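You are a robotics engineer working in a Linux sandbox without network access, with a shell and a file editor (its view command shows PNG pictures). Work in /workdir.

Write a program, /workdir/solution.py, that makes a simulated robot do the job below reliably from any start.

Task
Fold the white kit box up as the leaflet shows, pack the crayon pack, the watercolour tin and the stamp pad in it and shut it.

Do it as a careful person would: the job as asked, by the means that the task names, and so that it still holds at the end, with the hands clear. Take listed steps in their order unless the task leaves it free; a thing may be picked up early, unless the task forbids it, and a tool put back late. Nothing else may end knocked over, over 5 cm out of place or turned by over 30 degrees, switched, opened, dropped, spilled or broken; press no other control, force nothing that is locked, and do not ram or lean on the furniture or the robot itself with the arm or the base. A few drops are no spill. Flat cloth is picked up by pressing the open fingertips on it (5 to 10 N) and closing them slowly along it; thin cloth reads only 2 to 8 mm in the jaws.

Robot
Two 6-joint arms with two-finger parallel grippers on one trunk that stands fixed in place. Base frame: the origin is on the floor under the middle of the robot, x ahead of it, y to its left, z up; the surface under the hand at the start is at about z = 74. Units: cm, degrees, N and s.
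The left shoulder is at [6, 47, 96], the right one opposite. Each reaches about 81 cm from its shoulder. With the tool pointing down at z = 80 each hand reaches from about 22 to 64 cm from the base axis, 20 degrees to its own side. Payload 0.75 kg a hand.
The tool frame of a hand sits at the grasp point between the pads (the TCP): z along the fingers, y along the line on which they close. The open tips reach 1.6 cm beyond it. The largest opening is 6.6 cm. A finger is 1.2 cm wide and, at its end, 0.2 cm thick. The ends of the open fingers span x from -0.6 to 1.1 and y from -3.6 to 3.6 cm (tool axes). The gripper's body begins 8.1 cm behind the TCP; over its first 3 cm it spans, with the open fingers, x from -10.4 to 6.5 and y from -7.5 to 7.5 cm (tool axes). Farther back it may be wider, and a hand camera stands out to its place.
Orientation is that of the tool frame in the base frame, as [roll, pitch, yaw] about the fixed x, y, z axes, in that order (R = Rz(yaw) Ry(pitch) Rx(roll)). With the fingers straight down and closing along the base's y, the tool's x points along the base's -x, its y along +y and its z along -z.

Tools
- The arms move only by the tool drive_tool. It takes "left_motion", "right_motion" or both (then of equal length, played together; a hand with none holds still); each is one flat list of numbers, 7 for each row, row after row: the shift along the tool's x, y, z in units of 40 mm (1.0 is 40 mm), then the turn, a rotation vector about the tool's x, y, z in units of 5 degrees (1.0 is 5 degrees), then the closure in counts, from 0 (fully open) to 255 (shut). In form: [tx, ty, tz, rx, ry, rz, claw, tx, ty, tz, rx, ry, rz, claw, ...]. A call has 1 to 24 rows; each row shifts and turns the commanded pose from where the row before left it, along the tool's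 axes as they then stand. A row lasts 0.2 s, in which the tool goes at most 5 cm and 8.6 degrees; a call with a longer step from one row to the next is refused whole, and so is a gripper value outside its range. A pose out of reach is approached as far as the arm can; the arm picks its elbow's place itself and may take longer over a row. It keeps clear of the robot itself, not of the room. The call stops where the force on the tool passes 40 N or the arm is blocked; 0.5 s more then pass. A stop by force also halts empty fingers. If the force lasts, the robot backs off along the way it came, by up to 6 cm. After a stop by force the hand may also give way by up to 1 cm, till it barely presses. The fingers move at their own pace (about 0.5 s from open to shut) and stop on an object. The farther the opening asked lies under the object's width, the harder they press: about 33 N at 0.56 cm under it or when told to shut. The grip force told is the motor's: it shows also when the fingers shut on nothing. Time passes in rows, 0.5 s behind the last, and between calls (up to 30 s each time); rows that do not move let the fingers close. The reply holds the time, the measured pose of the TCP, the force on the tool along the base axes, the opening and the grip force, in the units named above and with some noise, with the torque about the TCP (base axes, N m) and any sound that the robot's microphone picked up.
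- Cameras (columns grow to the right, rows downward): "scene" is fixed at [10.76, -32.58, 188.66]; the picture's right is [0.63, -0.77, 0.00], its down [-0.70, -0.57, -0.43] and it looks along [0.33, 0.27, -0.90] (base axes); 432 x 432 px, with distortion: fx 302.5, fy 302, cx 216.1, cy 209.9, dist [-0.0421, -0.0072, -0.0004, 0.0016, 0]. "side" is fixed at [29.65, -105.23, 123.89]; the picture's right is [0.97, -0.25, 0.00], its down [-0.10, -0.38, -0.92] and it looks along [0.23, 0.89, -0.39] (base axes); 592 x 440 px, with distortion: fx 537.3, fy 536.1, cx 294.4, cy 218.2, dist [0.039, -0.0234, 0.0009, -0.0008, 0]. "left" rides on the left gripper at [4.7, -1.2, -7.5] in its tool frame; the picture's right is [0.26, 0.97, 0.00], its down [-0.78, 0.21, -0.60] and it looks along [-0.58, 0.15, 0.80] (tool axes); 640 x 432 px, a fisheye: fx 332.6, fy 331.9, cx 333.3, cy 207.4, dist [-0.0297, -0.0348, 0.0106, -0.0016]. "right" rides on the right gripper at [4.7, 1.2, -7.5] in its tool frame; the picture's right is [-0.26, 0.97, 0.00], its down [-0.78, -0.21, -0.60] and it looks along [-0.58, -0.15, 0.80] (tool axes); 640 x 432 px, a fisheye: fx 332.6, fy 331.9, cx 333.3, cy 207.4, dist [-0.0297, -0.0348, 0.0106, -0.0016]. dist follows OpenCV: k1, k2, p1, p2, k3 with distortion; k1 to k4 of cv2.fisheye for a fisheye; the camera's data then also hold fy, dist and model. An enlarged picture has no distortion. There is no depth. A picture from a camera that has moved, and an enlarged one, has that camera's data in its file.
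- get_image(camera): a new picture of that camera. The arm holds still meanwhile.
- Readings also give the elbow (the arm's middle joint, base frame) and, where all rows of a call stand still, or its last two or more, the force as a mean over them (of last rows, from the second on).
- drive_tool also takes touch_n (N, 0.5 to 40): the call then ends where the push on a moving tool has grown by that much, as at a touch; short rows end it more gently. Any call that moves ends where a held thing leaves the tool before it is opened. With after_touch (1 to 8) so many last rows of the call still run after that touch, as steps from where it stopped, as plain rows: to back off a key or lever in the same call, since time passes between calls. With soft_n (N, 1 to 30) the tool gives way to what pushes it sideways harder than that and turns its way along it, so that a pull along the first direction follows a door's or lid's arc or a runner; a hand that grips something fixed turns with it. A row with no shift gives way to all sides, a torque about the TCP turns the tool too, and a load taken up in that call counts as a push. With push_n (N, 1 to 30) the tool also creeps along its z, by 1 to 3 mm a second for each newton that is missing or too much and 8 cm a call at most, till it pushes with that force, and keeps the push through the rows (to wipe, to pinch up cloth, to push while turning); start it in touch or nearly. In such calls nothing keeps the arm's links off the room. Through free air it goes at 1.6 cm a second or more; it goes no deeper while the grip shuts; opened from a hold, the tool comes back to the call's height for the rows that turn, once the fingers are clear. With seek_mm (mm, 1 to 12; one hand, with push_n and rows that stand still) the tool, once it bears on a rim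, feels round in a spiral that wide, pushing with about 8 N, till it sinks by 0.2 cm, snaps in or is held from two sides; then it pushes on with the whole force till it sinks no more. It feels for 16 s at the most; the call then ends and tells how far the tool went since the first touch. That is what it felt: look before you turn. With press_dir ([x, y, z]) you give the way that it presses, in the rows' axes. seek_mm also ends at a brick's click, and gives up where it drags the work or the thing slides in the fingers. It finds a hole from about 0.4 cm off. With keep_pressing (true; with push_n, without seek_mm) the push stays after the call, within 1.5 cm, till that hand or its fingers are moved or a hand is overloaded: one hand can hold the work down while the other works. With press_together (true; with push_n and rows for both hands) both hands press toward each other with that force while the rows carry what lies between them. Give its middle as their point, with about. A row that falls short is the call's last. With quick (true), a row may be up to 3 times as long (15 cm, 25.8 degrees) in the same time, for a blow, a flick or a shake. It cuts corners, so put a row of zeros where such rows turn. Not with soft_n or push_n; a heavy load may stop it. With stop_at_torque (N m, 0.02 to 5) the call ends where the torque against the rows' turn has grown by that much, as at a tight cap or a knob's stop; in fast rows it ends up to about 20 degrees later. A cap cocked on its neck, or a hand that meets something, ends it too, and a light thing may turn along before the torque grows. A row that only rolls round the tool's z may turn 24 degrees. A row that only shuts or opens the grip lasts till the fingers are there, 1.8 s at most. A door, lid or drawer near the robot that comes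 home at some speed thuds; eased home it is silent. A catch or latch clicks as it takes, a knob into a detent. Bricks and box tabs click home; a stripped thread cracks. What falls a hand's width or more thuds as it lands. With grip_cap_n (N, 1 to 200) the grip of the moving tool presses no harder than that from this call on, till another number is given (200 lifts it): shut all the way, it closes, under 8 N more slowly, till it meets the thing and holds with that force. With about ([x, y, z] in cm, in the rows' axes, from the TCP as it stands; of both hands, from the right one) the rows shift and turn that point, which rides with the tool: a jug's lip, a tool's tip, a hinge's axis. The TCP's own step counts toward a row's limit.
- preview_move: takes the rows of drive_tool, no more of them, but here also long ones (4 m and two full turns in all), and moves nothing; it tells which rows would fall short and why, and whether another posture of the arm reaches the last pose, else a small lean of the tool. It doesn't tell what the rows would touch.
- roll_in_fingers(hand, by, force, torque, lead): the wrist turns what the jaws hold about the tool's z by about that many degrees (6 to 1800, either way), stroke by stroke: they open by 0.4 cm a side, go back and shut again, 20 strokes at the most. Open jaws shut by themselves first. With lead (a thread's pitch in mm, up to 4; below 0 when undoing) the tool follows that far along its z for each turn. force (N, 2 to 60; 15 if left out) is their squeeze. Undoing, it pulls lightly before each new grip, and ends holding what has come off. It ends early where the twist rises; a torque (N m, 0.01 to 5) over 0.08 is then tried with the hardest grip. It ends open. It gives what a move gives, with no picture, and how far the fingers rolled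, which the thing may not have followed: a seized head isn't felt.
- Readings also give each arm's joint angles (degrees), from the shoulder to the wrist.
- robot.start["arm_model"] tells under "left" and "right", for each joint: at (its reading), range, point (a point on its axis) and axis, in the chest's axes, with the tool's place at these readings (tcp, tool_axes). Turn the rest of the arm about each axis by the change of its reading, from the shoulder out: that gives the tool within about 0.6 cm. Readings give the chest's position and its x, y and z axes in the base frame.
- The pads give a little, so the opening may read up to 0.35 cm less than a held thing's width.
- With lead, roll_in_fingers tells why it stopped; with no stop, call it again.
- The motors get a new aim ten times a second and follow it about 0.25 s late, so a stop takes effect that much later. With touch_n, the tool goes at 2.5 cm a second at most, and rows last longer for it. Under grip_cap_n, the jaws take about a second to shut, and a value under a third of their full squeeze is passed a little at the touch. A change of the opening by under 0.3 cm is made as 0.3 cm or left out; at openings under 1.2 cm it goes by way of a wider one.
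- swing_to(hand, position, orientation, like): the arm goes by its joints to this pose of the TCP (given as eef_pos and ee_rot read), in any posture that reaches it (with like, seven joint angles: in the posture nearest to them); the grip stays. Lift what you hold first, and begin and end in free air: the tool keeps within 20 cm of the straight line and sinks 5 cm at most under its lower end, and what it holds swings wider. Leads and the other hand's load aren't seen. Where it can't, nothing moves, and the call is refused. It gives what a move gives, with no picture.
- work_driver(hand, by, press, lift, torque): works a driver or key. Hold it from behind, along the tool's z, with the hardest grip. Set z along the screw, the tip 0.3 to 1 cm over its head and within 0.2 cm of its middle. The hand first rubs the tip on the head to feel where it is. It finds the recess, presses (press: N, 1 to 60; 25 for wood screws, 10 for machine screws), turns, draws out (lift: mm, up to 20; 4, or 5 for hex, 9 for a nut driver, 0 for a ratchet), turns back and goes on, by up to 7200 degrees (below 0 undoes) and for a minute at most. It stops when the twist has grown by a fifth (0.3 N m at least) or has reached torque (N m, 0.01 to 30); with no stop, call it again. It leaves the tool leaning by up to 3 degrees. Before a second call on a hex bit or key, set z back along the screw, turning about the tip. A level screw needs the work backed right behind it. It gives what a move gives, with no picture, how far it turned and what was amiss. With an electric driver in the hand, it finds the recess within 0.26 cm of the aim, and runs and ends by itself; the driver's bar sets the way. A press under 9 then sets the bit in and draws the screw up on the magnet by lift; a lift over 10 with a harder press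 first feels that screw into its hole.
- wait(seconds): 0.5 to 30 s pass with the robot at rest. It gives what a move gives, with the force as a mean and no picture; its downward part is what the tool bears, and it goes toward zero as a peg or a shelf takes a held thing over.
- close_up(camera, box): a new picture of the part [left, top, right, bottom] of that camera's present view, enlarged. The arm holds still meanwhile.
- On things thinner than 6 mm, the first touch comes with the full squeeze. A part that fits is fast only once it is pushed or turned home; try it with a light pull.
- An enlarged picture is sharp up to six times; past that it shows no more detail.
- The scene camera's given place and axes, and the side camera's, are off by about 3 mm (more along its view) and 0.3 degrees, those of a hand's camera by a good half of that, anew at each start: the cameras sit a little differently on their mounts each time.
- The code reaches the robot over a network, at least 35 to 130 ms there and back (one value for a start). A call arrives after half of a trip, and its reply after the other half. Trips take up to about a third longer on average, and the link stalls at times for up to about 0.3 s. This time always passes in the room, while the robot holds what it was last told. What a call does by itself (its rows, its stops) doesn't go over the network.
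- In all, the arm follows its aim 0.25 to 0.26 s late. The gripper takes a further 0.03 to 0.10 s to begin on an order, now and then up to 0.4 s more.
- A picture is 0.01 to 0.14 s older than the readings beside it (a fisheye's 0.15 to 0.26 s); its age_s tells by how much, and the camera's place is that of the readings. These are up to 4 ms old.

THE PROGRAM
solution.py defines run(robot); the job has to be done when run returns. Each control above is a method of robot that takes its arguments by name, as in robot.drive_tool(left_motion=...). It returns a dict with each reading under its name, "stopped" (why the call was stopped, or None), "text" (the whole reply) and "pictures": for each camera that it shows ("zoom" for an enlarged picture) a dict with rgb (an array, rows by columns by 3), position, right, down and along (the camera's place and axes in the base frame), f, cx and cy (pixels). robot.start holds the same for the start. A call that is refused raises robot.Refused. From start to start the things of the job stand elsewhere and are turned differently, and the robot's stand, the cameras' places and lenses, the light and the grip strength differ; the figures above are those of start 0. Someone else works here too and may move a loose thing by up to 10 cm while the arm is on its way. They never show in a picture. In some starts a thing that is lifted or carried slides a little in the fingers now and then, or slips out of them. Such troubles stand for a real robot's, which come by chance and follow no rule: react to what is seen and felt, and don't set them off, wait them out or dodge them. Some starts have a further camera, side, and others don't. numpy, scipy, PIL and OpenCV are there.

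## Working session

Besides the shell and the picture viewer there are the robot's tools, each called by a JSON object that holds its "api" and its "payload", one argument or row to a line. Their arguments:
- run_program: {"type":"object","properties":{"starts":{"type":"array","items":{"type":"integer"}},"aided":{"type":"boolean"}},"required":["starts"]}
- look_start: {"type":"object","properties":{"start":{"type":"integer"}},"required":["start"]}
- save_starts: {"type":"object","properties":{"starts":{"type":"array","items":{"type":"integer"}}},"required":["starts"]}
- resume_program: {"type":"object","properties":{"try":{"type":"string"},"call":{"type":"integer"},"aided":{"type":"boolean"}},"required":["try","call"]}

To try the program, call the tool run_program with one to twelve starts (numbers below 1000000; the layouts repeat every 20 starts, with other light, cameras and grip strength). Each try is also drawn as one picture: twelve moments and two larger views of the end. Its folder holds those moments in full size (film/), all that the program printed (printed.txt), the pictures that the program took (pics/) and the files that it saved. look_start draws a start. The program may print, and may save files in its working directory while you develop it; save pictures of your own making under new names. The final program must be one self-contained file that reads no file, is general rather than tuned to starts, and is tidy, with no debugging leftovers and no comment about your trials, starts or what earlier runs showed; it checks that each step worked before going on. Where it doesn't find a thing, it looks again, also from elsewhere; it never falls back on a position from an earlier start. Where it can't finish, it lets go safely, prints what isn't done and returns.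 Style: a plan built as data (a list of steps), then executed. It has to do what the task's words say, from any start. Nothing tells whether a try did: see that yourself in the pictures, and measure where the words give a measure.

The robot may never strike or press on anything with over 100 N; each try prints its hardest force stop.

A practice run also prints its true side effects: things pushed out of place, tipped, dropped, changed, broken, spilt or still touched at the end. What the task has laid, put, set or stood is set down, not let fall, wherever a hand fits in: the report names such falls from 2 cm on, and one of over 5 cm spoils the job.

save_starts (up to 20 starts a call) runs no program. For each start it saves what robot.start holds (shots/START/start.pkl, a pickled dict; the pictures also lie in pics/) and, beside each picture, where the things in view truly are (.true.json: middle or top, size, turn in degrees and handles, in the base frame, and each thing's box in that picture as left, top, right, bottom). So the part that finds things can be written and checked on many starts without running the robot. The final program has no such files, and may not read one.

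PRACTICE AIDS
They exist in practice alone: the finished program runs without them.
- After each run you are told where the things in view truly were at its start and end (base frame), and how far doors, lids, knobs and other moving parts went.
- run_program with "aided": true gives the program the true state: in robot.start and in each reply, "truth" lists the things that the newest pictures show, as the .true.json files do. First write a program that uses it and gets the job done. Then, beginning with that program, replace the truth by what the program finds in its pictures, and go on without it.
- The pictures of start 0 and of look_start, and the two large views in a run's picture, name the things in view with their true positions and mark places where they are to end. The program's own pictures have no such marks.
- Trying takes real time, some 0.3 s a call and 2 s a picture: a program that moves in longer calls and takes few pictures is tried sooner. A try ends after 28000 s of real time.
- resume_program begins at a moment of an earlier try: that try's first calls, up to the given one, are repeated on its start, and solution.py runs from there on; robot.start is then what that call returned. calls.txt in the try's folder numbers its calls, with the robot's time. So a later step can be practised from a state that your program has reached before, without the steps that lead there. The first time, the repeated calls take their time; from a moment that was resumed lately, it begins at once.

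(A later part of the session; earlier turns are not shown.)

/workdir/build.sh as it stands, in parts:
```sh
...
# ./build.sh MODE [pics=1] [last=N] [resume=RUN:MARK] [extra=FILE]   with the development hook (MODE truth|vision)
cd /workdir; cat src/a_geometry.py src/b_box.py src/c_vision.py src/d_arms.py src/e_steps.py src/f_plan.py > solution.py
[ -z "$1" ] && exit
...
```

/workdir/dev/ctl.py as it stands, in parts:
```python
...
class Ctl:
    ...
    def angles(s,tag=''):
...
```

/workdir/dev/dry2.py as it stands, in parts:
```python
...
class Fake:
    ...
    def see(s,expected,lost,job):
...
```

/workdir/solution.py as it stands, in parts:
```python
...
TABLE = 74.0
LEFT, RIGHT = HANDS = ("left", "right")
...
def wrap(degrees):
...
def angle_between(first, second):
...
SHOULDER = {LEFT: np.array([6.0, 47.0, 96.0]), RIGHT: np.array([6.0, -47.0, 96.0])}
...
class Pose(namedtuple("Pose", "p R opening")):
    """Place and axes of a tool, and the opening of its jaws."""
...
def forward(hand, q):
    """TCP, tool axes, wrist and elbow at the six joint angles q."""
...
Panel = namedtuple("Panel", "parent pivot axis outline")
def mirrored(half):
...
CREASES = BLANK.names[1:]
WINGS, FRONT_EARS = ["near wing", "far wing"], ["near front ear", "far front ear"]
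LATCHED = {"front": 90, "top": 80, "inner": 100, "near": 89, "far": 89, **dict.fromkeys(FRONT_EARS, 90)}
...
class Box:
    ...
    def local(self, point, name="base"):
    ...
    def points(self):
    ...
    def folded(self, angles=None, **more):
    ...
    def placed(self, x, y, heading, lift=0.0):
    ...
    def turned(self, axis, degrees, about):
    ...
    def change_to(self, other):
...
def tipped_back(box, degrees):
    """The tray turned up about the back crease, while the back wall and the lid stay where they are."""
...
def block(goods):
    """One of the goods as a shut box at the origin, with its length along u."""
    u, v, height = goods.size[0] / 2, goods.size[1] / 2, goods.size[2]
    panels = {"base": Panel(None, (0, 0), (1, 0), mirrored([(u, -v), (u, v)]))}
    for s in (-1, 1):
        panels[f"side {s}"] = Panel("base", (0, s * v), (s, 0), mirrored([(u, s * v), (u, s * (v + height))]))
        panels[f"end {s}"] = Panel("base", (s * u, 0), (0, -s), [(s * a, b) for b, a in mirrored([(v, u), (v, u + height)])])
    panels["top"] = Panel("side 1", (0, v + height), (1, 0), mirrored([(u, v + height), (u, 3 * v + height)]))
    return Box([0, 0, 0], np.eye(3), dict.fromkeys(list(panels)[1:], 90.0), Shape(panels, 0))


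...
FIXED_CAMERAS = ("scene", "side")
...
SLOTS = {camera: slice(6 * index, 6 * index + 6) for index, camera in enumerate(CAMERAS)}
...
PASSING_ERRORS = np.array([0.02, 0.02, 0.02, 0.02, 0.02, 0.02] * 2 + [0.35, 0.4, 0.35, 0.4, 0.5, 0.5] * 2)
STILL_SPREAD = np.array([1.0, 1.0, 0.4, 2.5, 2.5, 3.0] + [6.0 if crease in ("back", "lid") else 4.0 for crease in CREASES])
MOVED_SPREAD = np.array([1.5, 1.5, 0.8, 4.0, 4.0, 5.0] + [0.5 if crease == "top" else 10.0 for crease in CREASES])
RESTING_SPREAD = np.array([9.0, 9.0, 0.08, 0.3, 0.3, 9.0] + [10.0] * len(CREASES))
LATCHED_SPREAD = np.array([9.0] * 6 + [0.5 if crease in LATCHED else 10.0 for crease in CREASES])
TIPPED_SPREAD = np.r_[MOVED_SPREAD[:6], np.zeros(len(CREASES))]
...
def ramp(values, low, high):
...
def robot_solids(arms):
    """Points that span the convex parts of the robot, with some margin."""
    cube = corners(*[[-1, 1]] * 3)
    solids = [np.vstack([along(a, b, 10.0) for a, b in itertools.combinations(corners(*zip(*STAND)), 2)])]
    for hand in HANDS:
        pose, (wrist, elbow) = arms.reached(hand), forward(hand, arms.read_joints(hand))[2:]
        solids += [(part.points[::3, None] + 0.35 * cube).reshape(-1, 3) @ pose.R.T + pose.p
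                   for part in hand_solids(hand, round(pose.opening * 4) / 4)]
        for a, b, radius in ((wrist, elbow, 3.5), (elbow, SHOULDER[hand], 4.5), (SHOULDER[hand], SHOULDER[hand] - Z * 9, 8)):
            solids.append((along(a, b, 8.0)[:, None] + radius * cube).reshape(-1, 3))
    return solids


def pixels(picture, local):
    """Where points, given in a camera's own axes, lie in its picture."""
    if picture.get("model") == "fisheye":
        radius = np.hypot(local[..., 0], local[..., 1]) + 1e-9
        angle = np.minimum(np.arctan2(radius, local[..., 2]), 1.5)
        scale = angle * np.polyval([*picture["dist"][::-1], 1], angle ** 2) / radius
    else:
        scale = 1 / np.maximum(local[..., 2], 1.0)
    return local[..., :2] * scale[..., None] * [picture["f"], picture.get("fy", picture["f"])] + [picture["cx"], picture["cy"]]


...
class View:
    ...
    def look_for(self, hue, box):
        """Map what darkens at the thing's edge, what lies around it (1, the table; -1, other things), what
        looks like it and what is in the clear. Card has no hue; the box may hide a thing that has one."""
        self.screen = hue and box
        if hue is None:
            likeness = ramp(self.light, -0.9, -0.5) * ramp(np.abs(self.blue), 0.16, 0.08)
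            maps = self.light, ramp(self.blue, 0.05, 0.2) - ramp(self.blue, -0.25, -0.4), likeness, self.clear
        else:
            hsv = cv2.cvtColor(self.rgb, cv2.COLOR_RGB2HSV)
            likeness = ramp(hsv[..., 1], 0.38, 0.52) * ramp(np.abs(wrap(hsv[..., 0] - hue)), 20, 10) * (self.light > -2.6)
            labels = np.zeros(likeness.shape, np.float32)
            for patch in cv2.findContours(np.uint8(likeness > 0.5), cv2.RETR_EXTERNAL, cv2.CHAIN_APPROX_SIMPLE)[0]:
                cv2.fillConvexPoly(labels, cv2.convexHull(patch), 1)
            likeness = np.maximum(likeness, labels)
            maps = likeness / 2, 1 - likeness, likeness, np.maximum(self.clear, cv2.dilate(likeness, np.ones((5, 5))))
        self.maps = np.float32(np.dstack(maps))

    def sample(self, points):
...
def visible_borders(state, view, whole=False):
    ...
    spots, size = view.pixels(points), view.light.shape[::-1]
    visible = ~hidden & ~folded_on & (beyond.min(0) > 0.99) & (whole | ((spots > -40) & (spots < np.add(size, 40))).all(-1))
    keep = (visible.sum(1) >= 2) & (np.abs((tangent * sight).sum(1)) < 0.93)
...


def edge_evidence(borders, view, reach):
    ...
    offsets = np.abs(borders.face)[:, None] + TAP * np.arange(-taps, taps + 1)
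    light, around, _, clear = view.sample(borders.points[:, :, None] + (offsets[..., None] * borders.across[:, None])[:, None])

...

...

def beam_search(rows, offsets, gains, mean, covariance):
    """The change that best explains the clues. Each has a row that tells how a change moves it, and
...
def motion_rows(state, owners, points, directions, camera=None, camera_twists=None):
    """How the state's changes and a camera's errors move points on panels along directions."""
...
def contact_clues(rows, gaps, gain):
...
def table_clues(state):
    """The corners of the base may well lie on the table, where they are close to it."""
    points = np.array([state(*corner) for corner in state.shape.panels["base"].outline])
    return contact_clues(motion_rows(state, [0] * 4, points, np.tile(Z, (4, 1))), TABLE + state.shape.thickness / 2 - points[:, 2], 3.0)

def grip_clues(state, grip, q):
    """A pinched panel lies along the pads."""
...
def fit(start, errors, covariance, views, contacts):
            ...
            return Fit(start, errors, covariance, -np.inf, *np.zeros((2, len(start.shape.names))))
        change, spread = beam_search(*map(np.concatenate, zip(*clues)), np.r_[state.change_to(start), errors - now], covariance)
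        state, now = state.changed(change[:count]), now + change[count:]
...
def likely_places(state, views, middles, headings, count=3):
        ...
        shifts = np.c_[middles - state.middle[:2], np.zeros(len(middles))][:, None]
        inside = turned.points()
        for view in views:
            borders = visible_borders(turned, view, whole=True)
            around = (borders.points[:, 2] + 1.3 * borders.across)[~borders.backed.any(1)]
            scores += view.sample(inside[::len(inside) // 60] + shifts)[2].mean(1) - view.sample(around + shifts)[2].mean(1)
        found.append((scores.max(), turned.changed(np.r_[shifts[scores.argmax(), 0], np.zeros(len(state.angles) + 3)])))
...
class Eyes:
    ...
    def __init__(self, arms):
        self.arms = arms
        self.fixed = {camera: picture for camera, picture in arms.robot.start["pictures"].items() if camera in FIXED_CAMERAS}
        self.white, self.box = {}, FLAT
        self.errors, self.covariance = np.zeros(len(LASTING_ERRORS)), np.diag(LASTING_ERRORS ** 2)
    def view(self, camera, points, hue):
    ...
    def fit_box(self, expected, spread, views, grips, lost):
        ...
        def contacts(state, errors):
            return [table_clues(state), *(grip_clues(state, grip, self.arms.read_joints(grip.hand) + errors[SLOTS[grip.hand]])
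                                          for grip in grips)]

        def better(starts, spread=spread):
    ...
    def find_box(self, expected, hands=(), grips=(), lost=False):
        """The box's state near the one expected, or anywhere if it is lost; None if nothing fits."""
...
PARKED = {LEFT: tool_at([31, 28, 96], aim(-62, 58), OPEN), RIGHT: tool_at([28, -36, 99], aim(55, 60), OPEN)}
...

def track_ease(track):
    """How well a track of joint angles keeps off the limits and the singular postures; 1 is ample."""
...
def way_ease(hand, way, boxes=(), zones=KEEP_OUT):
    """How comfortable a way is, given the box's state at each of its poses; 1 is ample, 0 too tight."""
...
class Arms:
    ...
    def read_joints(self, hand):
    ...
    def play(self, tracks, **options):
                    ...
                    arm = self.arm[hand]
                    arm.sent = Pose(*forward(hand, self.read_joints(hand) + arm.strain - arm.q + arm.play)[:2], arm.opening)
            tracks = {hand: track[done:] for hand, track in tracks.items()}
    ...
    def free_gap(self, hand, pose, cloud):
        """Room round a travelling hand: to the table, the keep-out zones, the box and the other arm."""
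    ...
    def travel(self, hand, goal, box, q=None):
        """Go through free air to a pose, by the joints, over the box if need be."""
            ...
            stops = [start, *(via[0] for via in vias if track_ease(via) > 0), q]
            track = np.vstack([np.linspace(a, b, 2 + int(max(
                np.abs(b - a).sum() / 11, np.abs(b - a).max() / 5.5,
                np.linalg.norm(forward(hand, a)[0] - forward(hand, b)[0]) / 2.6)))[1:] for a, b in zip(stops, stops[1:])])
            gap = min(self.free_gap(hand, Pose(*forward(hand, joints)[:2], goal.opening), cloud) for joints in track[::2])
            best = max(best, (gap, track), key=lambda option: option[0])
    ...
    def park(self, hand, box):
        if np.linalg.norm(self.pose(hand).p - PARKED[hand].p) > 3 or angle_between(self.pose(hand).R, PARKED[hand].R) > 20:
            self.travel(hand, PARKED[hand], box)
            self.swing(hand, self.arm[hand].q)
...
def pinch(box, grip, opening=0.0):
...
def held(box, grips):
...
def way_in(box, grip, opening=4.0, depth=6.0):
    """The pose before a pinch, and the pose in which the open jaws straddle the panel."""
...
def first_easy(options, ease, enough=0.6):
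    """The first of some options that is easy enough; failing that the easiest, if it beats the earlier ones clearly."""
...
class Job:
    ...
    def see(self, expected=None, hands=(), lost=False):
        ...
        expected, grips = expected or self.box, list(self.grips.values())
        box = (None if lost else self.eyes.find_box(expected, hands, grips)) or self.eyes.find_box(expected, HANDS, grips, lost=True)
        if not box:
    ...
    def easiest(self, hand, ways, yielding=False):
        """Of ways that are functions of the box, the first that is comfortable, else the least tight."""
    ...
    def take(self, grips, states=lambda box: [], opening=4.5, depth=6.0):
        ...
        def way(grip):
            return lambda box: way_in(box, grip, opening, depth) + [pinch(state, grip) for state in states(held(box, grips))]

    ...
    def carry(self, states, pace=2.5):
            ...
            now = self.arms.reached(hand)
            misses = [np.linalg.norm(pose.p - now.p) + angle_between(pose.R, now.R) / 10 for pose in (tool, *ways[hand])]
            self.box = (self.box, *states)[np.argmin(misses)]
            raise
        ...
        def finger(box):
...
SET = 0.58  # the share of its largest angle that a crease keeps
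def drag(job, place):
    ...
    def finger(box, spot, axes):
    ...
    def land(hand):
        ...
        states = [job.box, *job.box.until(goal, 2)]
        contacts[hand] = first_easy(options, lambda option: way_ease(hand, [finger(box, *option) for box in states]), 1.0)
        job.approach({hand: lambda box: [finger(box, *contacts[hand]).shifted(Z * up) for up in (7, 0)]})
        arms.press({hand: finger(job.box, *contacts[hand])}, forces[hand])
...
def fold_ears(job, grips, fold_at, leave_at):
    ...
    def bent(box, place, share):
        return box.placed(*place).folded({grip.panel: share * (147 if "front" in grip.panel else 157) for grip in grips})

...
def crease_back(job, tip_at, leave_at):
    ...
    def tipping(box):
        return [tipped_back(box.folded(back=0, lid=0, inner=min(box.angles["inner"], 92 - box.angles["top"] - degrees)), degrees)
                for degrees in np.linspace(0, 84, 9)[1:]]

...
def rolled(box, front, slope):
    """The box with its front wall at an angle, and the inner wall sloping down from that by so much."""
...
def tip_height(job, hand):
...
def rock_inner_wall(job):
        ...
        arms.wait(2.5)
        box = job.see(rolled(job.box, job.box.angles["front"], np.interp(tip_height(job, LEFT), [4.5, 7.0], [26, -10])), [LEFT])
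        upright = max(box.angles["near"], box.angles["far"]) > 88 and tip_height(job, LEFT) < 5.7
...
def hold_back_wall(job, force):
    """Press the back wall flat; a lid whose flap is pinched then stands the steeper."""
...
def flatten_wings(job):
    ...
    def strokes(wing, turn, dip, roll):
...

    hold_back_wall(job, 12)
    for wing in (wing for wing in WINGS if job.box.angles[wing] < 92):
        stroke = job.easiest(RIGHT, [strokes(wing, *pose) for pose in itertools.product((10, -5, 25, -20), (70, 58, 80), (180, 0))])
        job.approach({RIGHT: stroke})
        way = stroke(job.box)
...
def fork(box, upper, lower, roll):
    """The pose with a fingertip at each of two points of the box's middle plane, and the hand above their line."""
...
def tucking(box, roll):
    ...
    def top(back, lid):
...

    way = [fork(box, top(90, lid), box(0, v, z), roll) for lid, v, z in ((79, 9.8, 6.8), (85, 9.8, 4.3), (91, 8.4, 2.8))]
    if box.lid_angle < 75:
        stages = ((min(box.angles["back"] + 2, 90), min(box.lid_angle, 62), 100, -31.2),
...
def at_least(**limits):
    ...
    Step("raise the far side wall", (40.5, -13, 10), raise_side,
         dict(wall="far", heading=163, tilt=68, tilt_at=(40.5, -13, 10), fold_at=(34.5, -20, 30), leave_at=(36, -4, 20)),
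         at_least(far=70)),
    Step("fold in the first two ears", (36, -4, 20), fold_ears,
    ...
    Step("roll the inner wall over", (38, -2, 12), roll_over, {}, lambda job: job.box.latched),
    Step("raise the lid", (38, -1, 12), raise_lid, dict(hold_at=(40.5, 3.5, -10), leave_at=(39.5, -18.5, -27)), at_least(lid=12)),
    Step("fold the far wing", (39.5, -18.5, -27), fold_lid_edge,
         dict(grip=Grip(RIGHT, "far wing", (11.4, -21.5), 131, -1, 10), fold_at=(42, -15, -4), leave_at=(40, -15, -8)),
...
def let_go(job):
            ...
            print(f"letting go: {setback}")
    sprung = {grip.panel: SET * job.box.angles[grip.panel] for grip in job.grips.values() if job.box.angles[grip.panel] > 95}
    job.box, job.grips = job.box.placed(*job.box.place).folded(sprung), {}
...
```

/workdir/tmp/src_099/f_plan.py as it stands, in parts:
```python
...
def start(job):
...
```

```bash
cd /workdir; cp solution.py tmp/before_wrap.py; python3 - <<'E'
def sub(f,a,b,n=1):
    f='src/'+f+'.py'; s=open(f).read(); assert s.count(a)==n,(f,a,s.count(a)); open(f,'w').write(s.replace(a,b))
sub('b_box','''Panel("base", (s * u, 0), (0, -s), [(s * a, b) for b, a in mirrored([(v, u), (v, u + height)])])''',
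'''Panel("base", (s * u, 0), (0, -s),
                                   [(s * a, b) for b, a in mirrored([(v, u), (v, u + height)])])''')
V='c_vision'
sub(V,'''[6.0 if crease in ("back", "lid") else 4.0 for crease in CREASES])''','''[6.0 if name in ("back", "lid") else 4.0 for name in CREASES])''')
sub(V,'''[0.5 if crease == "top" else 10.0 for crease in CREASES])''','''[0.5 if name == "top" else 10.0 for name in CREASES])''')
sub(V,'''[0.5 if crease in LATCHED else 10.0 for crease in CREASES])''','''[0.5 if name in LATCHED else 10.0 for name in CREASES])''')
sub(V,'''        for a, b, radius in ((wrist, elbow, 3.5), (elbow, SHOULDER[hand], 4.5), (SHOULDER[hand], SHOULDER[hand] - Z * 9, 8)):''',
'''        shoulder = SHOULDER[hand]
        for a, b, radius in ((wrist, elbow, 3.5), (elbow, shoulder, 4.5), (shoulder, shoulder - Z * 9, 8)):''')
sub(V,'''    return local[..., :2] * scale[..., None] * [picture["f"], picture.get("fy", picture["f"])] + [picture["cx"], picture["cy"]]''',
'''    focal, centre = [picture["f"], picture.get("fy", picture["f"])], [picture["cx"], picture["cy"]]
    return local[..., :2] * scale[..., None] * focal + centre''')
sub(V,'''            likeness = ramp(hsv[..., 1], 0.38, 0.52) * ramp(np.abs(wrap(hsv[..., 0] - hue)), 20, 10) * (self.light > -2.6)''',
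'''            off_hue = np.abs(wrap(hsv[..., 0] - hue))
            likeness = ramp(hsv[..., 1], 0.38, 0.52) * ramp(off_hue, 20, 10) * (self.light > -2.6)''')
sub(V,'''    visible = ~hidden & ~folded_on & (beyond.min(0) > 0.99) & (whole | ((spots > -40) & (spots < np.add(size, 40))).all(-1))''',
'''    framed = whole | ((spots > -40) & (spots < np.add(size, 40))).all(-1)
    visible = ~hidden & ~folded_on & (beyond.min(0) > 0.99) & framed''')
sub(V,'''    light, around, _, clear = view.sample(borders.points[:, :, None] + (offsets[..., None] * borders.across[:, None])[:, None])''',
'''    probes = borders.points[:, :, None] + (offsets[..., None] * borders.across[:, None])[:, None]
    light, around, _, clear = view.sample(probes)''')
sub(V,'''    return contact_clues(motion_rows(state, [0] * 4, points, np.tile(Z, (4, 1))), TABLE + state.shape.thickness / 2 - points[:, 2], 3.0)''',
'''    gaps = TABLE + state.shape.thickness / 2 - points[:, 2]
    return contact_clues(motion_rows(state, [0] * 4, points, np.tile(Z, (4, 1))), gaps, 3.0)''')
sub(V,'''        change, spread = beam_search(*map(np.concatenate, zip(*clues)), np.r_[state.change_to(start), errors - now], covariance)''',
'''        back_to_start = np.r_[state.change_to(start), errors - now]
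        change, spread = beam_search(*map(np.concatenate, zip(*clues)), back_to_start, covariance)''')
sub(V,'''        inside = turned.points()
''','''        inside = turned.points()
        inside = inside[::len(inside) // 60]
''')
sub(V,'''view.sample(inside[::len(inside) // 60] + shifts)''','''view.sample(inside + shifts)''')
sub(V,'''        self.fixed = {camera: picture for camera, picture in arms.robot.start["pictures"].items() if camera in FIXED_CAMERAS}''',
'''        self.fixed = {camera: picture for camera, picture in arms.robot.start["pictures"].items()
                      if camera in FIXED_CAMERAS}''')
sub(V,'''            return [table_clues(state), *(grip_clues(state, grip, self.arms.read_joints(grip.hand) + errors[SLOTS[grip.hand]])
                                          for grip in grips)]''',
'''            return [table_clues(state),
                    *(grip_clues(state, grip, self.arms.read_joints(grip.hand) + errors[SLOTS[grip.hand]])
                      for grip in grips)]''')
D='d_arms'
sub(D,'''                    arm.sent = Pose(*forward(hand, self.read_joints(hand) + arm.strain - arm.q + arm.play)[:2], arm.opening)''',
'''                    aimed = self.read_joints(hand) + arm.strain - arm.q + arm.play
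                    arm.sent = Pose(*forward(hand, aimed)[:2], arm.opening)''')
sub(D,'''            track = np.vstack([np.linspace(a, b, 2 + int(max(
                np.abs(b - a).sum() / 11, np.abs(b - a).max() / 5.5,
                np.linalg.norm(forward(hand, a)[0] - forward(hand, b)[0]) / 2.6)))[1:] for a, b in zip(stops, stops[1:])])
            gap = min(self.free_gap(hand, Pose(*forward(hand, joints)[:2], goal.opening), cloud) for joints in track[::2])''',
'''            track = np.vstack([joint_steps(hand, a, b) for a, b in zip(stops, stops[1:])])
            gap = min(self.free_gap(hand, Pose(*forward(hand, joints)[:2], goal.opening), cloud)
                      for joints in track[::2])''')
sub(D,'''def track_ease(track):''','''def joint_steps(hand, start, end):
    """Joint angles that lead evenly from start to end, in steps that fit into one row each."""
    turns, distance = np.abs(end - start), np.linalg.norm(forward(hand, start)[0] - forward(hand, end)[0])
    return np.linspace(start, end, 2 + int(max(turns.sum() / 11, turns.max() / 5.5, distance / 2.6)))[1:]


def track_ease(track):''')
sub(D,'''        if np.linalg.norm(self.pose(hand).p - PARKED[hand].p) > 3 or angle_between(self.pose(hand).R, PARKED[hand].R) > 20:
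            self.travel(hand, PARKED[hand], box)''','''        here, parked = self.pose(hand), PARKED[hand]
        if np.linalg.norm(here.p - parked.p) > 3 or angle_between(here.R, parked.R) > 20:
            self.travel(hand, parked, box)''')
S='e_steps'
sub(S,'''        box = (None if lost else self.eyes.find_box(expected, hands, grips)) or self.eyes.find_box(expected, HANDS, grips, lost=True)''',
'''        box = None if lost else self.eyes.find_box(expected, hands, grips)
        box = box or self.eyes.find_box(expected, HANDS, grips, lost=True)''')
sub(S,'''            return lambda box: way_in(box, grip, opening, depth) + [pinch(state, grip) for state in states(held(box, grips))]''',
'''            return lambda box: (way_in(box, grip, opening, depth)
                                + [pinch(state, grip) for state in states(held(box, grips))])''')
sub(S,'''            misses = [np.linalg.norm(pose.p - now.p) + angle_between(pose.R, now.R) / 10 for pose in (tool, *ways[hand])]''',
'''            misses = [np.linalg.norm(pose.p - now.p) + angle_between(pose.R, now.R) / 10
                      for pose in (tool, *ways[hand])]''')
sub(S,'''        contacts[hand] = first_easy(options, lambda option: way_ease(hand, [finger(box, *option) for box in states]), 1.0)''',
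'''        contacts[hand] = first_easy(
            options, lambda option: way_ease(hand, [finger(box, *option) for box in states]), 1.0)''')
sub(S,'''        return box.placed(*place).folded({grip.panel: share * (147 if "front" in grip.panel else 157) for grip in grips})''',
'''        angles = {grip.panel: share * (147 if "front" in grip.panel else 157) for grip in grips}
        return box.placed(*place).folded(angles)''')
sub(S,'''        return [tipped_back(box.folded(back=0, lid=0, inner=min(box.angles["inner"], 92 - box.angles["top"] - degrees)), degrees)
                for degrees in np.linspace(0, 84, 9)[1:]]''',
'''        inner, top = box.angles["inner"], box.angles["top"]
        return [tipped_back(box.folded(back=0, lid=0, inner=min(inner, 92 - top - degrees)), degrees)
                for degrees in np.linspace(0, 84, 9)[1:]]''')
sub(S,'''        box = job.see(rolled(job.box, job.box.angles["front"], np.interp(tip_height(job, LEFT), [4.5, 7.0], [26, -10])), [LEFT])''',
'''        slope = np.interp(tip_height(job, LEFT), [4.5, 7.0], [26, -10])
        box = job.see(rolled(job.box, job.box.angles["front"], slope), [LEFT])''')
sub(S,'''    hold_back_wall(job, 12)
    for wing in (wing for wing in WINGS if job.box.angles[wing] < 92):
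        stroke = job.easiest(RIGHT, [strokes(wing, *pose) for pose in itertools.product((10, -5, 25, -20), (70, 58, 80), (180, 0))])''',
'''    hold_back_wall(job, 12)
    for wing in (wing for wing in WINGS if job.box.angles[wing] < 92):
        attitudes = itertools.product((10, -5, 25, -20), (70, 58, 80), (180, 0))
        stroke = job.easiest(RIGHT, [strokes(wing, *attitude) for attitude in attitudes])''')
sub(S,'''    way = [fork(box, top(90, lid), box(0, v, z), roll) for lid, v, z in ((79, 9.8, 6.8), (85, 9.8, 4.3), (91, 8.4, 2.8))]''',
'''    way = [fork(box, top(90, lid), box(0, v, z), roll)
           for lid, v, z in ((79, 9.8, 6.8), (85, 9.8, 4.3), (91, 8.4, 2.8))]''')
P='f_plan'
sub(P,'''         dict(wall="far", heading=163, tilt=68, tilt_at=(40.5, -13, 10), fold_at=(34.5, -20, 30), leave_at=(36, -4, 20)),''',
'''         dict(wall="far", heading=163, tilt=68, tilt_at=(40.5, -13, 10), fold_at=(34.5, -20, 30),
              leave_at=(36, -4, 20)),''')
sub(P,'''raise_lid, dict(hold_at=(40.5, 3.5, -10), leave_at=(39.5, -18.5, -27)), at_least(lid=12)),''',
'''raise_lid,
         dict(hold_at=(40.5, 3.5, -10), leave_at=(39.5, -18.5, -27)), at_least(lid=12)),''')
sub(P,'''    sprung = {grip.panel: SET * job.box.angles[grip.panel] for grip in job.grips.values() if job.box.angles[grip.panel] > 95}''',
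'''    angles = job.box.angles
    sprung = {grip.panel: SET * angles[grip.panel] for grip in job.grips.values() if angles[grip.panel] > 95}''')
E
./build.sh; awk 'length>120 {print FILENAME": "FNR": "length": "$0}' src/*; python3 -c "import ast;ast.parse(open('solution.py').read())"
python3 - <<'E'
import ast,collections
t=ast.parse(open('/workdir/solution.py').read())
names=collections.Counter()
for n in ast.walk(t):
    if isinstance(n,ast.Name) and isinstance(n.ctx,ast.Load): names[n.id]+=1
    if isinstance(n,ast.Attribute): names[n.attr]+=1
for n in ast.walk(t):
    if isinstance(n,(ast.FunctionDef,ast.ClassDef)) and not names[n.name] and not n.name.startswith('__'): print('unused def',n.name)
    if isinstance(n,ast.Name) and isinstance(n.ctx,ast.Store) and not names[n.id] and n.id!='_': print('unused name',n.id,n.lineno)
for f in ast.walk(t):
    if isinstance(f,ast.FunctionDef):
        used={n.id for n in ast.walk(f) if isinstance(n,ast.Name) and isinstance(n.ctx,ast.Load)}
        for a in f.args.args:
            if a.arg not in used and a.arg!='self': print('unused arg',f.name,a.arg)
        for n in ast.walk(f):
            if isinstance(n,ast.Name) and isinstance(n.ctx,ast.Store) and n.id not in used and n.id!='_': print('unused local',f.name,n.id)
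E
cat dev/dry2.py | head -60
```

```text
unused def run
"""offline dry run of solution.py (truth build): python3 dev/dry2.py START ; V=1 prints all"""
import sys,os,pickle,json,re,time,importlib.util,numpy as np
from scipy.spatial.transform import Rotation as Rot
spec=importlib.util.spec_from_file_location('sol','/workdir/solution.py'); S=importlib.util.module_from_spec(spec); spec.loader.exec_module(S)
JIT=int(os.environ.get('JIT',0))
class Fake:
    class Refused(Exception): pass
    def __init__(s,n):
        s.start=pickle.load(open(f'/workdir/shots/{n}/start.pkl','rb'))
        T={t['name'].replace('white kit box ',''):t for t in json.load(open(f'/workdir/shots/{n}/pics/000_scene.true.json'))['things']}
        s.box=S.from_truth(T,list(T)); s.truth=T
        s.r={k:v for k,v in s.start.items() if k!='pictures'}
        if S.RESUME: s.r=pickle.load(open(S.RESUME[0]+'/marks.pkl','rb'))[S.RESUME[1]]['readings']
        s.r['text']=''; s.r['stopped']=None; s.n=0; s.worst={}; s.cap=200
    def see(s,expected,lost,job):
        if lost: return s.box
        who=sys._getframe(2).f_code.co_name
        if who=='rock_inner_wall': return expected.folded(near=90,far=90)
        if who!='dry_step' or not JIT: return expected
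        r=np.random.default_rng([JIT,s.n]); a=np.array(list(expected.angles.values()))
        return expected.changed(np.r_[r.normal(0,.8,2),0,0,0,r.normal(0,3),r.normal(0,4,14)*(a>6)*(np.arange(14)!=1)*(1 if a[0]<80 else np.isin(np.arange(14),[3,4,5,9,13]))])
    def put(s,h):
        a=s.job.arms.arm[h]; q=a.q; p,R=S.forward(h,q)[:2]; r=s.r=dict(s.r)
        r[h+'_eef_pos']=list(p); r[h+'_ee_rot']=list(Rot.from_matrix(R).as_euler('xyz',degrees=True)); r[h+'_joint angles']=list(np.insert(q,2,0)); r[h+'_width']=max(a.opening,5.1 if h=='left' and s.cap<100 else 0.3 if s.job.grips or h=='left' else 0.8)
    def drive_tool(s,**k):
        s.cap=k.get('grip_cap_n',s.cap); s.n+=1; s.r['t']+=0.5+0.2*max(len(k.get(h+'_motion',[])) for h in S.HANDS)/7
        for h in S.HANDS:
            if h+'_motion' in k:
                for row in np.reshape(k[h+'_motion'],(-1,7)): assert np.linalg.norm(row[:3])<=1.25 and np.linalg.norm(row[3:6])<=1.72,row
                s.put(h)
        return s.r
    def swing_to(s,hand,like,**k): s.job.arms.arm[hand].q=np.delete(like,2); s.put(hand); return s.r
    def wait(s,seconds): s.r['t']+=seconds; return s.r
    def close_up(s,**k): return {'pictures':{'zoom':None}}
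    def get_image(s,camera): return {'pictures':{camera:None}}
f=Fake(sys.argv[1]); init=S.Job.__init__
def grab(j,r): init(j,r); f.job=j
S.Job.__init__=grab; play=S.Arms.play
def check(a,tracks,**o):
    who=[x.function for x in __import__('inspect').stack()[1:5] if x.function not in('move','go')][:2]
    n=len(next(iter(tracks.values()))); w={}
    for i in range(n):
        P={h:S.Pose(*S.forward(h,tracks[h][i][0])[:2],tracks[h][i][1]) if h in tracks else a.pose(h) for h in S.HANDS}
        w['arms']=min(w.get('arms',9),S.arms_gap(P)-1.5)
        for h in tracks:
            w[h+' room']=min(w.get(h+' room',9),S.room_gap(S.hand_points(h,P[h]),S.KEEP_OUT[:3] if 'pack' in who else S.KEEP_OUT)-0.5); w[h+' ease']=min(w.get(h+' ease',9),S.track_ease(np.array([tracks[h][i][0]]))-0.5)
            w[h+' table']=min(w.get(h+' table',9),S.hand_points(h,P[h],S.BODY_ONLY)[:,2].min()-74.7)
    bad={k:round(float(v),1) for k,v in w.items() if v<0}
    if bad: print('  CLOSE',who,bad)
    return play(a,tracks,**o)
S.Arms.play=check
bear=S.Arms.bear
def sinking(a,forces):
    bear(a,forces)
    if sys._getframe(1).f_code.co_name=='rock_inner_wall': a.go(S.LEFT,a.pose(S.LEFT).shifted(-0.8*S.Z))
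S.Arms.bear=sinking
wait=S.Arms.wait
def waiting(a,seconds):
    wait(a,seconds)
    if sys._getframe(1).f_code.co_name=='straddle_wall': a.go(S.RIGHT,a.pose(S.RIGHT).shifted(-0.4*S.Z))
```

```bash
cd /workdir; ./build.sh vision && time python3 dev/dry2.py 4 2>&1 | tail -20; ./build.sh; tail -18 solution.py
```

```text
   -> [38.5  2.  74.1] th 2 up [0. 0.] front=90 top=82 inner=97 back=14 lid=25 flap=67 near=89 NFE=90 NBE=91 NW=67 far=89 FFE=90 FBE=91 FW=67 624
== flatten the wings
  CHOICE flatten_wings 7  -0.09 first -1.69
   -> [38.5  1.8 74.1] th 2 up [0. 0.] front=90 top=82 inner=97 back=14 lid=8 flap=67 near=89 NFE=90 NBE=91 NW=100 far=89 FFE=90 FBE=91 FW=100 696
== square the near back ear
  CLOSE ['carry', 'square_ear'] {'arms': -0.5}
  CLOSE ['carry', 'square_ear'] {'arms': -0.5}
   -> [38.5  1.8 74.1] th 2 up [0. 0.] front=90 top=82 inner=97 back=14 lid=8 flap=67 near=89 NFE=90 NBE=92 NW=100 far=89 FFE=90 FBE=91 FW=100 743
== square the far back ear
   -> [38.  -3.  74.1] th -18 up [0. 0.] front=90 top=82 inner=97 back=14 lid=8 flap=67 near=89 NFE=90 NBE=92 NW=100 far=89 FFE=90 FBE=92 FW=100 808
== pack the crayon pack
   -> [38.5  2.  74.1] th 2 up [0. 0.] front=90 top=82 inner=97 back=14 lid=8 flap=67 near=89 NFE=90 NBE=92 NW=100 far=89 FFE=90 FBE=92 FW=100 843
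== pack the watercolour tin
   -> [38.5  2.  74.1] th 2 up [0. 0.] front=90 top=82 inner=97 back=14 lid=8 flap=67 near=89 NFE=90 NBE=92 NW=100 far=89 FFE=90 FBE=92 FW=100 861
== pack the stamp pad
   -> [38.5  2.  74.1] th 2 up [0. 0.] front=90 top=82 inner=97 back=14 lid=8 flap=67 near=89 NFE=90 NBE=92 NW=100 far=89 FFE=90 FBE=92 FW=100 880
== shut the lid
   -> [38.5  2.  74.1] th 2 up [0. 0.] front=90 top=82 inner=97 back=87 lid=95 flap=86 near=89 NFE=90 NBE=92 NW=100 far=89 FFE=90 FBE=92 FW=100 959
END [38.5  2.  74.1] th 2 up [0. 0.] front=90 top=82 inner=97 back=87 lid=95 flap=86 near=89 NFE=90 NBE=92 NW=100 far=89 FFE=90 FBE=92 FW=100 real 10

            let_go(job)
            job.search(lambda: job.see(hands=HANDS))
    return step.done(job)


def run(robot):
    job, remaining = Job(robot), list(PLAN)
    try:
        job.search(lambda: job.see(lost=True))
        while remaining and carry_out(job, remaining[0]):
            remaining.pop(0)
    except Setback as setback:
        print(setback)
    if remaining:
        let_go(job)
        print("Not done:", "; ".join(step.name for step in remaining))
    else:
        print("The box is folded, packed and shut.")
real	0m10.095s
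user	0m9.974s
sys	0m0.167s
```

{"api": "run_program", "payload": {
  "starts": [40,41,42,43,44,45,46,47,48,49],
  "aided": false
}}

```text
start 40: the program ran to its end; ended at 963 s after 753 calls; force stops 0; side effects: none; picture: runs/100_start40/film.png
truly, at the start (base frame, cm): white kit box middle [45.8, -2.5, 74.1], turned -174.0 degrees; crayon pack middle [33.3, 37.1, 75.4], turned -103.0 degrees; white kit box inside top [45.8, -2.6, 74.3], turned -174.0 degrees; watercolour tin middle [42.1, 34.5, 75.4], turned -108.0 degrees; stamp pad middle [50.9, 32.0, 75.5], turned -102.0 degrees; goods board middle [42.1, 34.5, 74.3], turned -106.0 degrees; white kit box right side middle [33.8, -3.7, 74.1], turned to 0.0 degrees (shut 90.0, open 0.0); white kit box right front ear middle [32.7, 7.1, 74.1], turned to -0.0 degrees (shut 90.0, open 0.0); white kit box right back ear middle [34.8, -14.4, 74.1], turned to 0.0 degrees (shut 90.0, open 0.0); white kit box front wall middle [44.7, 8.3, 74.1], turned to -0.0 degrees (shut 90.0, open 0.0); white kit box back wall middle [46.8, -13.2, 74.1], turned to -0.0 degrees (shut 90.0, open 0.0); white kit box inner wall middle [44.1, 14.2, 74.1], turned to -0.0 degrees (shut 90.0, open 0.0); white kit box wall top middle [44.4, 11.3, 74.1], turned to -0.0 degrees (shut 90.0, open 0.0); white kit box right lid wing middle [36.9, -24.9, 74.1], turned to 0.0 degrees (shut 90.0, open 0.0); white kit box lid middle [47.9, -23.5, 74.1], turned to -0.0 degrees (shut 90.0, open 0.0); white kit box left side middle [57.8, -1.3, 74.1], turned to 0.0 degrees (shut 90.0, open 0.0)
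truly, at the end (base frame, cm): white kit box middle [39.0, 2.3, 74.1], turned -177.0 degrees; crayon pack middle [35.4, 2.7, 75.1], turned -87.0 degrees; white kit box inside top [39.0, 2.2, 74.3], turned -177.0 degrees; watercolour tin middle [42.5, 2.9, 75.1], turned -87.0 degrees; stamp pad middle [38.9, 2.4, 76.9], turned -86.0 degrees; goods board middle [42.1, 34.5, 74.3], turned -106.0 degrees; white kit box wall top middle [38.6, 10.2, 79.5], turned to 78.8 degrees (shut 90.0, open 0.0); white kit box right front ear middle [32.1, 9.8, 76.8], turned to 89.6 degrees (shut 90.0, open 0.0); white kit box front wall middle [38.6, 10.5, 76.8], turned to 89.6 degrees (shut 90.0, open 0.0); white kit box inner wall middle [38.6, 9.8, 77.0], turned to 100.3 degrees (shut 90.0, open 0.0); white kit box lid flap middle [38.6, 9.3, 76.6], turned to 85.5 degrees (shut 90.0, open 0.0); white kit box left front ear middle [45.0, 10.5, 76.8], turned to 89.6 degrees (shut 90.0, open 0.0); white kit box lid middle [39.0, 1.6, 79.1], turned to 94.3 degrees (shut 90.0, open 0.0); white kit box right side middle [29.6, 1.9, 76.8], turned to 89.7 degrees (shut 90.0, open 0.0); white kit box right lid wing middle [30.4, 1.5, 77.1], turned to 100.3 degrees (shut 90.0, open 0.0); white kit box left lid wing middle [47.5, 2.3, 77.1], turned to 100.7 degrees (shut 90.0, open 0.0)
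truly, parts that move: white kit box right side turns from 90 (shut) to 0 (open) degrees: 0 at the start, 0 to 136 on the way, 89.7 at the end; white kit box right front ear turns from 90 (shut) to 0 (open) degrees: -0 at the start, -2.1 to 147.1 on the way, 89.6 at the end; white kit box right back ear turns from 90 (shut) to 0 (open) degrees: 0 at the start, -2.2 to 157.7 on the way, 91.5 at the end; white kit box front wall turns from 90 (shut) to 0 (open) degrees: -0 at the start, -1.8 to 90.5 on the way, 89.6 at the end; white kit box back wall turns from 90 (shut) to 0 (open) degrees: -0 at the start, -1.2 to 90.6 on the way, 88 at the end; white kit box inner wall turns from 90 (shut) to 0 (open) degrees: -0 at the start, -0 to 128.2 on the way, 100.3 at the end; white kit box wall top turns from 90 (shut) to 0 (open) degrees: -0 at the start, -2.3 to 80.7 on the way, 78.8 at the end; white kit box right lid wing turns from 90 (shut) to 0 (open) degrees: 0 at the start, 0 to 172 on the way, 100.3 at the end
The box is folded, packed and shut.

start 41: the program ran to its end; ended at 966 s after 725 calls; force stops 0; side effects: none; picture: runs/100_start41/film.png
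truly, at the start (base frame, cm): white kit box middle [45.2, -5.1, 74.1], turned 179.0 degrees; crayon pack middle [36.2, 35.4, 75.4], turned -98.0 degrees; white kit box inside top [45.2, -5.3, 74.3], turned 179.0 degrees; watercolour tin middle [45.2, 33.6, 75.4], turned -103.0 degrees; stamp pad middle [54.2, 31.8, 75.5], turned -97.0 degrees; goods board middle [45.2, 33.6, 74.3], turned -101.0 degrees; white kit box right side middle [33.2, -4.9, 74.1], turned to 0.0 degrees (shut 90.0, open 0.0); white kit box right front ear middle [33.4, 5.8, 74.1], turned to -0.0 degrees (shut 90.0, open 0.0); white kit box right back ear middle [33.0, -15.7, 74.1], turned to 0.0 degrees (shut 90.0, open 0.0); white kit box front wall middle [45.4, 5.7, 74.1], turned to -0.0 degrees (shut 90.0, open 0.0); white kit box wall top middle [45.5, 8.7, 74.1], turned to -0.0 degrees (shut 90.0, open 0.0); white kit box back wall middle [45.1, -16.0, 74.1], turned to -0.0 degrees (shut 90.0, open 0.0); white kit box inner wall middle [45.5, 11.6, 74.1], turned to -0.0 degrees (shut 90.0, open 0.0); white kit box right lid wing middle [33.9, -26.4, 74.1], turned to 0.0 degrees (shut 90.0, open 0.0); white kit box left side middle [57.3, -5.3, 74.1], turned to 0.0 degrees (shut 90.0, open 0.0); white kit box lid middle [44.9, -26.3, 74.1], turned to -0.0 degrees (shut 90.0, open 0.0)
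truly, at the end (base frame, cm): white kit box middle [38.6, 2.6, 74.1], turned -178.0 degrees; crayon pack middle [34.9, 2.6, 75.1], turned -88.0 degrees; white kit box inside top [38.6, 2.4, 74.3], turned -178.0 degrees; watercolour tin middle [41.7, 2.8, 75.1], turned -87.0 degrees; stamp pad middle [38.2, 2.5, 76.9], turned -88.0 degrees; white kit box wall top middle [38.3, 10.4, 79.5], turned to 79.5 degrees (shut 90.0, open 0.0); white kit box right front ear middle [31.8, 10.2, 76.8], turned to 89.6 degrees (shut 90.0, open 0.0); goods board middle [45.2, 33.6, 74.3], turned -101.0 degrees; white kit box front wall middle [38.2, 10.8, 76.8], turned to 89.6 degrees (shut 90.0, open 0.0); white kit box inner wall middle [38.3, 10.1, 77.0], turned to 99.6 degrees (shut 90.0, open 0.0); white kit box lid flap middle [38.3, 9.7, 76.6], turned to 86.9 degrees (shut 90.0, open 0.0); white kit box left front ear middle [44.7, 10.7, 76.8], turned to 89.6 degrees (shut 90.0, open 0.0); white kit box lid middle [38.6, 2.0, 79.1], turned to 93.2 degrees (shut 90.0, open 0.0); white kit box right side middle [29.1, 2.2, 76.8], turned to 89.5 degrees (shut 90.0, open 0.0); white kit box right lid wing middle [30.0, 1.9, 77.1], turned to 100.6 degrees (shut 90.0, open 0.0); white kit box left lid wing middle [47.1, 2.6, 77.1], turned to 101.2 degrees (shut 90.0, open 0.0)
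truly, parts that move: white kit box right side turns from 90 (shut) to 0 (open) degrees: 0 at the start, -1.1 to 135.9 on the way, 89.5 at the end; white kit box right front ear turns from 90 (shut) to 0 (open) degrees: -0 at the start, -10.3 to 147.6 on the way, 89.6 at the end; white kit box right back ear turns from 90 (shut) to 0 (open) degrees: 0 at the start, -1.9 to 157.6 on the way, 89.6 at the end; white kit box front wall turns from 90 (shut) to 0 (open) degrees: -0 at the start, -1.3 to 90.5 on the way, 89.6 at the end; white kit box wall top turns from 90 (shut) to 0 (open) degrees: -0 at the start, -2.5 to 80.8 on the way, 79.5 at the end; white kit box back wall turns from 90 (shut) to 0 (open) degrees: -0 at the start, -1.5 to 90.4 on the way, 89.3 at the end; white kit box inner wall turns from 90 (shut) to 0 (open) degrees: -0 at the start, -0 to 127.1 on the way, 99.6 at the end; white kit box right lid wing turns from 90 (shut) to 0 (open) degrees: 0 at the start, 0 to 172 on the way, 100.6 at the end
The box is folded, packed and shut.

start 42: the program ran to its end; ended at 956 s after 739 calls; force stops 0; side effects: none; picture: runs/100_start42/film.png
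truly, at the start (base frame, cm): white kit box middle [41.7, -4.0, 74.1], turned 160.0 degrees; crayon pack middle [35.1, 32.0, 75.4], turned -77.0 degrees; white kit box inside top [41.7, -4.2, 74.3], turned 160.0 degrees; watercolour tin middle [44.1, 33.6, 75.4], turned -82.0 degrees; stamp pad middle [53.2, 35.3, 75.5], turned -76.0 degrees; white kit box right side middle [30.4, 0.1, 74.1], turned to 0.0 degrees (shut 90.0, open 0.0); white kit box right back ear middle [26.8, -10.1, 74.1], turned to 0.0 degrees (shut 90.0, open 0.0); white kit box right front ear middle [34.0, 10.2, 74.1], turned to -0.0 degrees (shut 90.0, open 0.0); white kit box back wall middle [38.1, -14.2, 74.1], turned to -0.0 degrees (shut 90.0, open 0.0); white kit box front wall middle [45.4, 6.2, 74.1], turned to -0.0 degrees (shut 90.0, open 0.0); white kit box wall top middle [46.4, 9.0, 74.1], turned to -0.0 degrees (shut 90.0, open 0.0); white kit box right lid wing middle [24.1, -20.5, 74.1], turned to 0.0 degrees (shut 90.0, open 0.0); goods board middle [44.1, 33.6, 74.3], turned -80.0 degrees; white kit box inner wall middle [47.4, 11.8, 74.1], turned to -0.0 degrees (shut 90.0, open 0.0); white kit box lid middle [34.6, -23.9, 74.1], turned to -0.0 degrees (shut 90.0, open 0.0); white kit box left side middle [53.1, -8.1, 74.1], turned to 0.0 degrees (shut 90.0, open 0.0)
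truly, at the end (base frame, cm): white kit box middle [38.8, 2.3, 74.1], turned -177.0 degrees; crayon pack middle [35.2, 2.4, 75.1], turned -87.0 degrees; white kit box inside top [38.8, 2.1, 74.3], turned -177.0 degrees; watercolour tin middle [42.3, 2.6, 75.1], turned -87.0 degrees; stamp pad middle [38.7, 2.4, 76.9], turned -88.0 degrees; white kit box wall top middle [38.4, 10.1, 79.5], turned to 78.8 degrees (shut 90.0, open 0.0); goods board middle [44.1, 33.6, 74.3], turned -80.0 degrees; white kit box right front ear middle [32.0, 9.8, 76.8], turned to 89.6 degrees (shut 90.0, open 0.0); white kit box front wall middle [38.4, 10.4, 76.8], turned to 89.6 degrees (shut 90.0, open 0.0); white kit box inner wall middle [38.5, 9.7, 77.0], turned to 100.3 degrees (shut 90.0, open 0.0); white kit box lid flap middle [38.5, 9.3, 76.7], turned to 85.5 degrees (shut 90.0, open 0.0); white kit box left front ear middle [44.9, 10.4, 76.8], turned to 89.6 degrees (shut 90.0, open 0.0); white kit box lid middle [38.8, 1.6, 79.2], turned to 94.3 degrees (shut 90.0, open 0.0); white kit box right side middle [29.4, 1.8, 76.8], turned to 89.7 degrees (shut 90.0, open 0.0); white kit box right lid wing middle [30.2, 1.4, 77.1], turned to 99.8 degrees (shut 90.0, open 0.0); white kit box left lid wing middle [47.4, 2.2, 77.1], turned to 100.8 degrees (shut 90.0, open 0.0)
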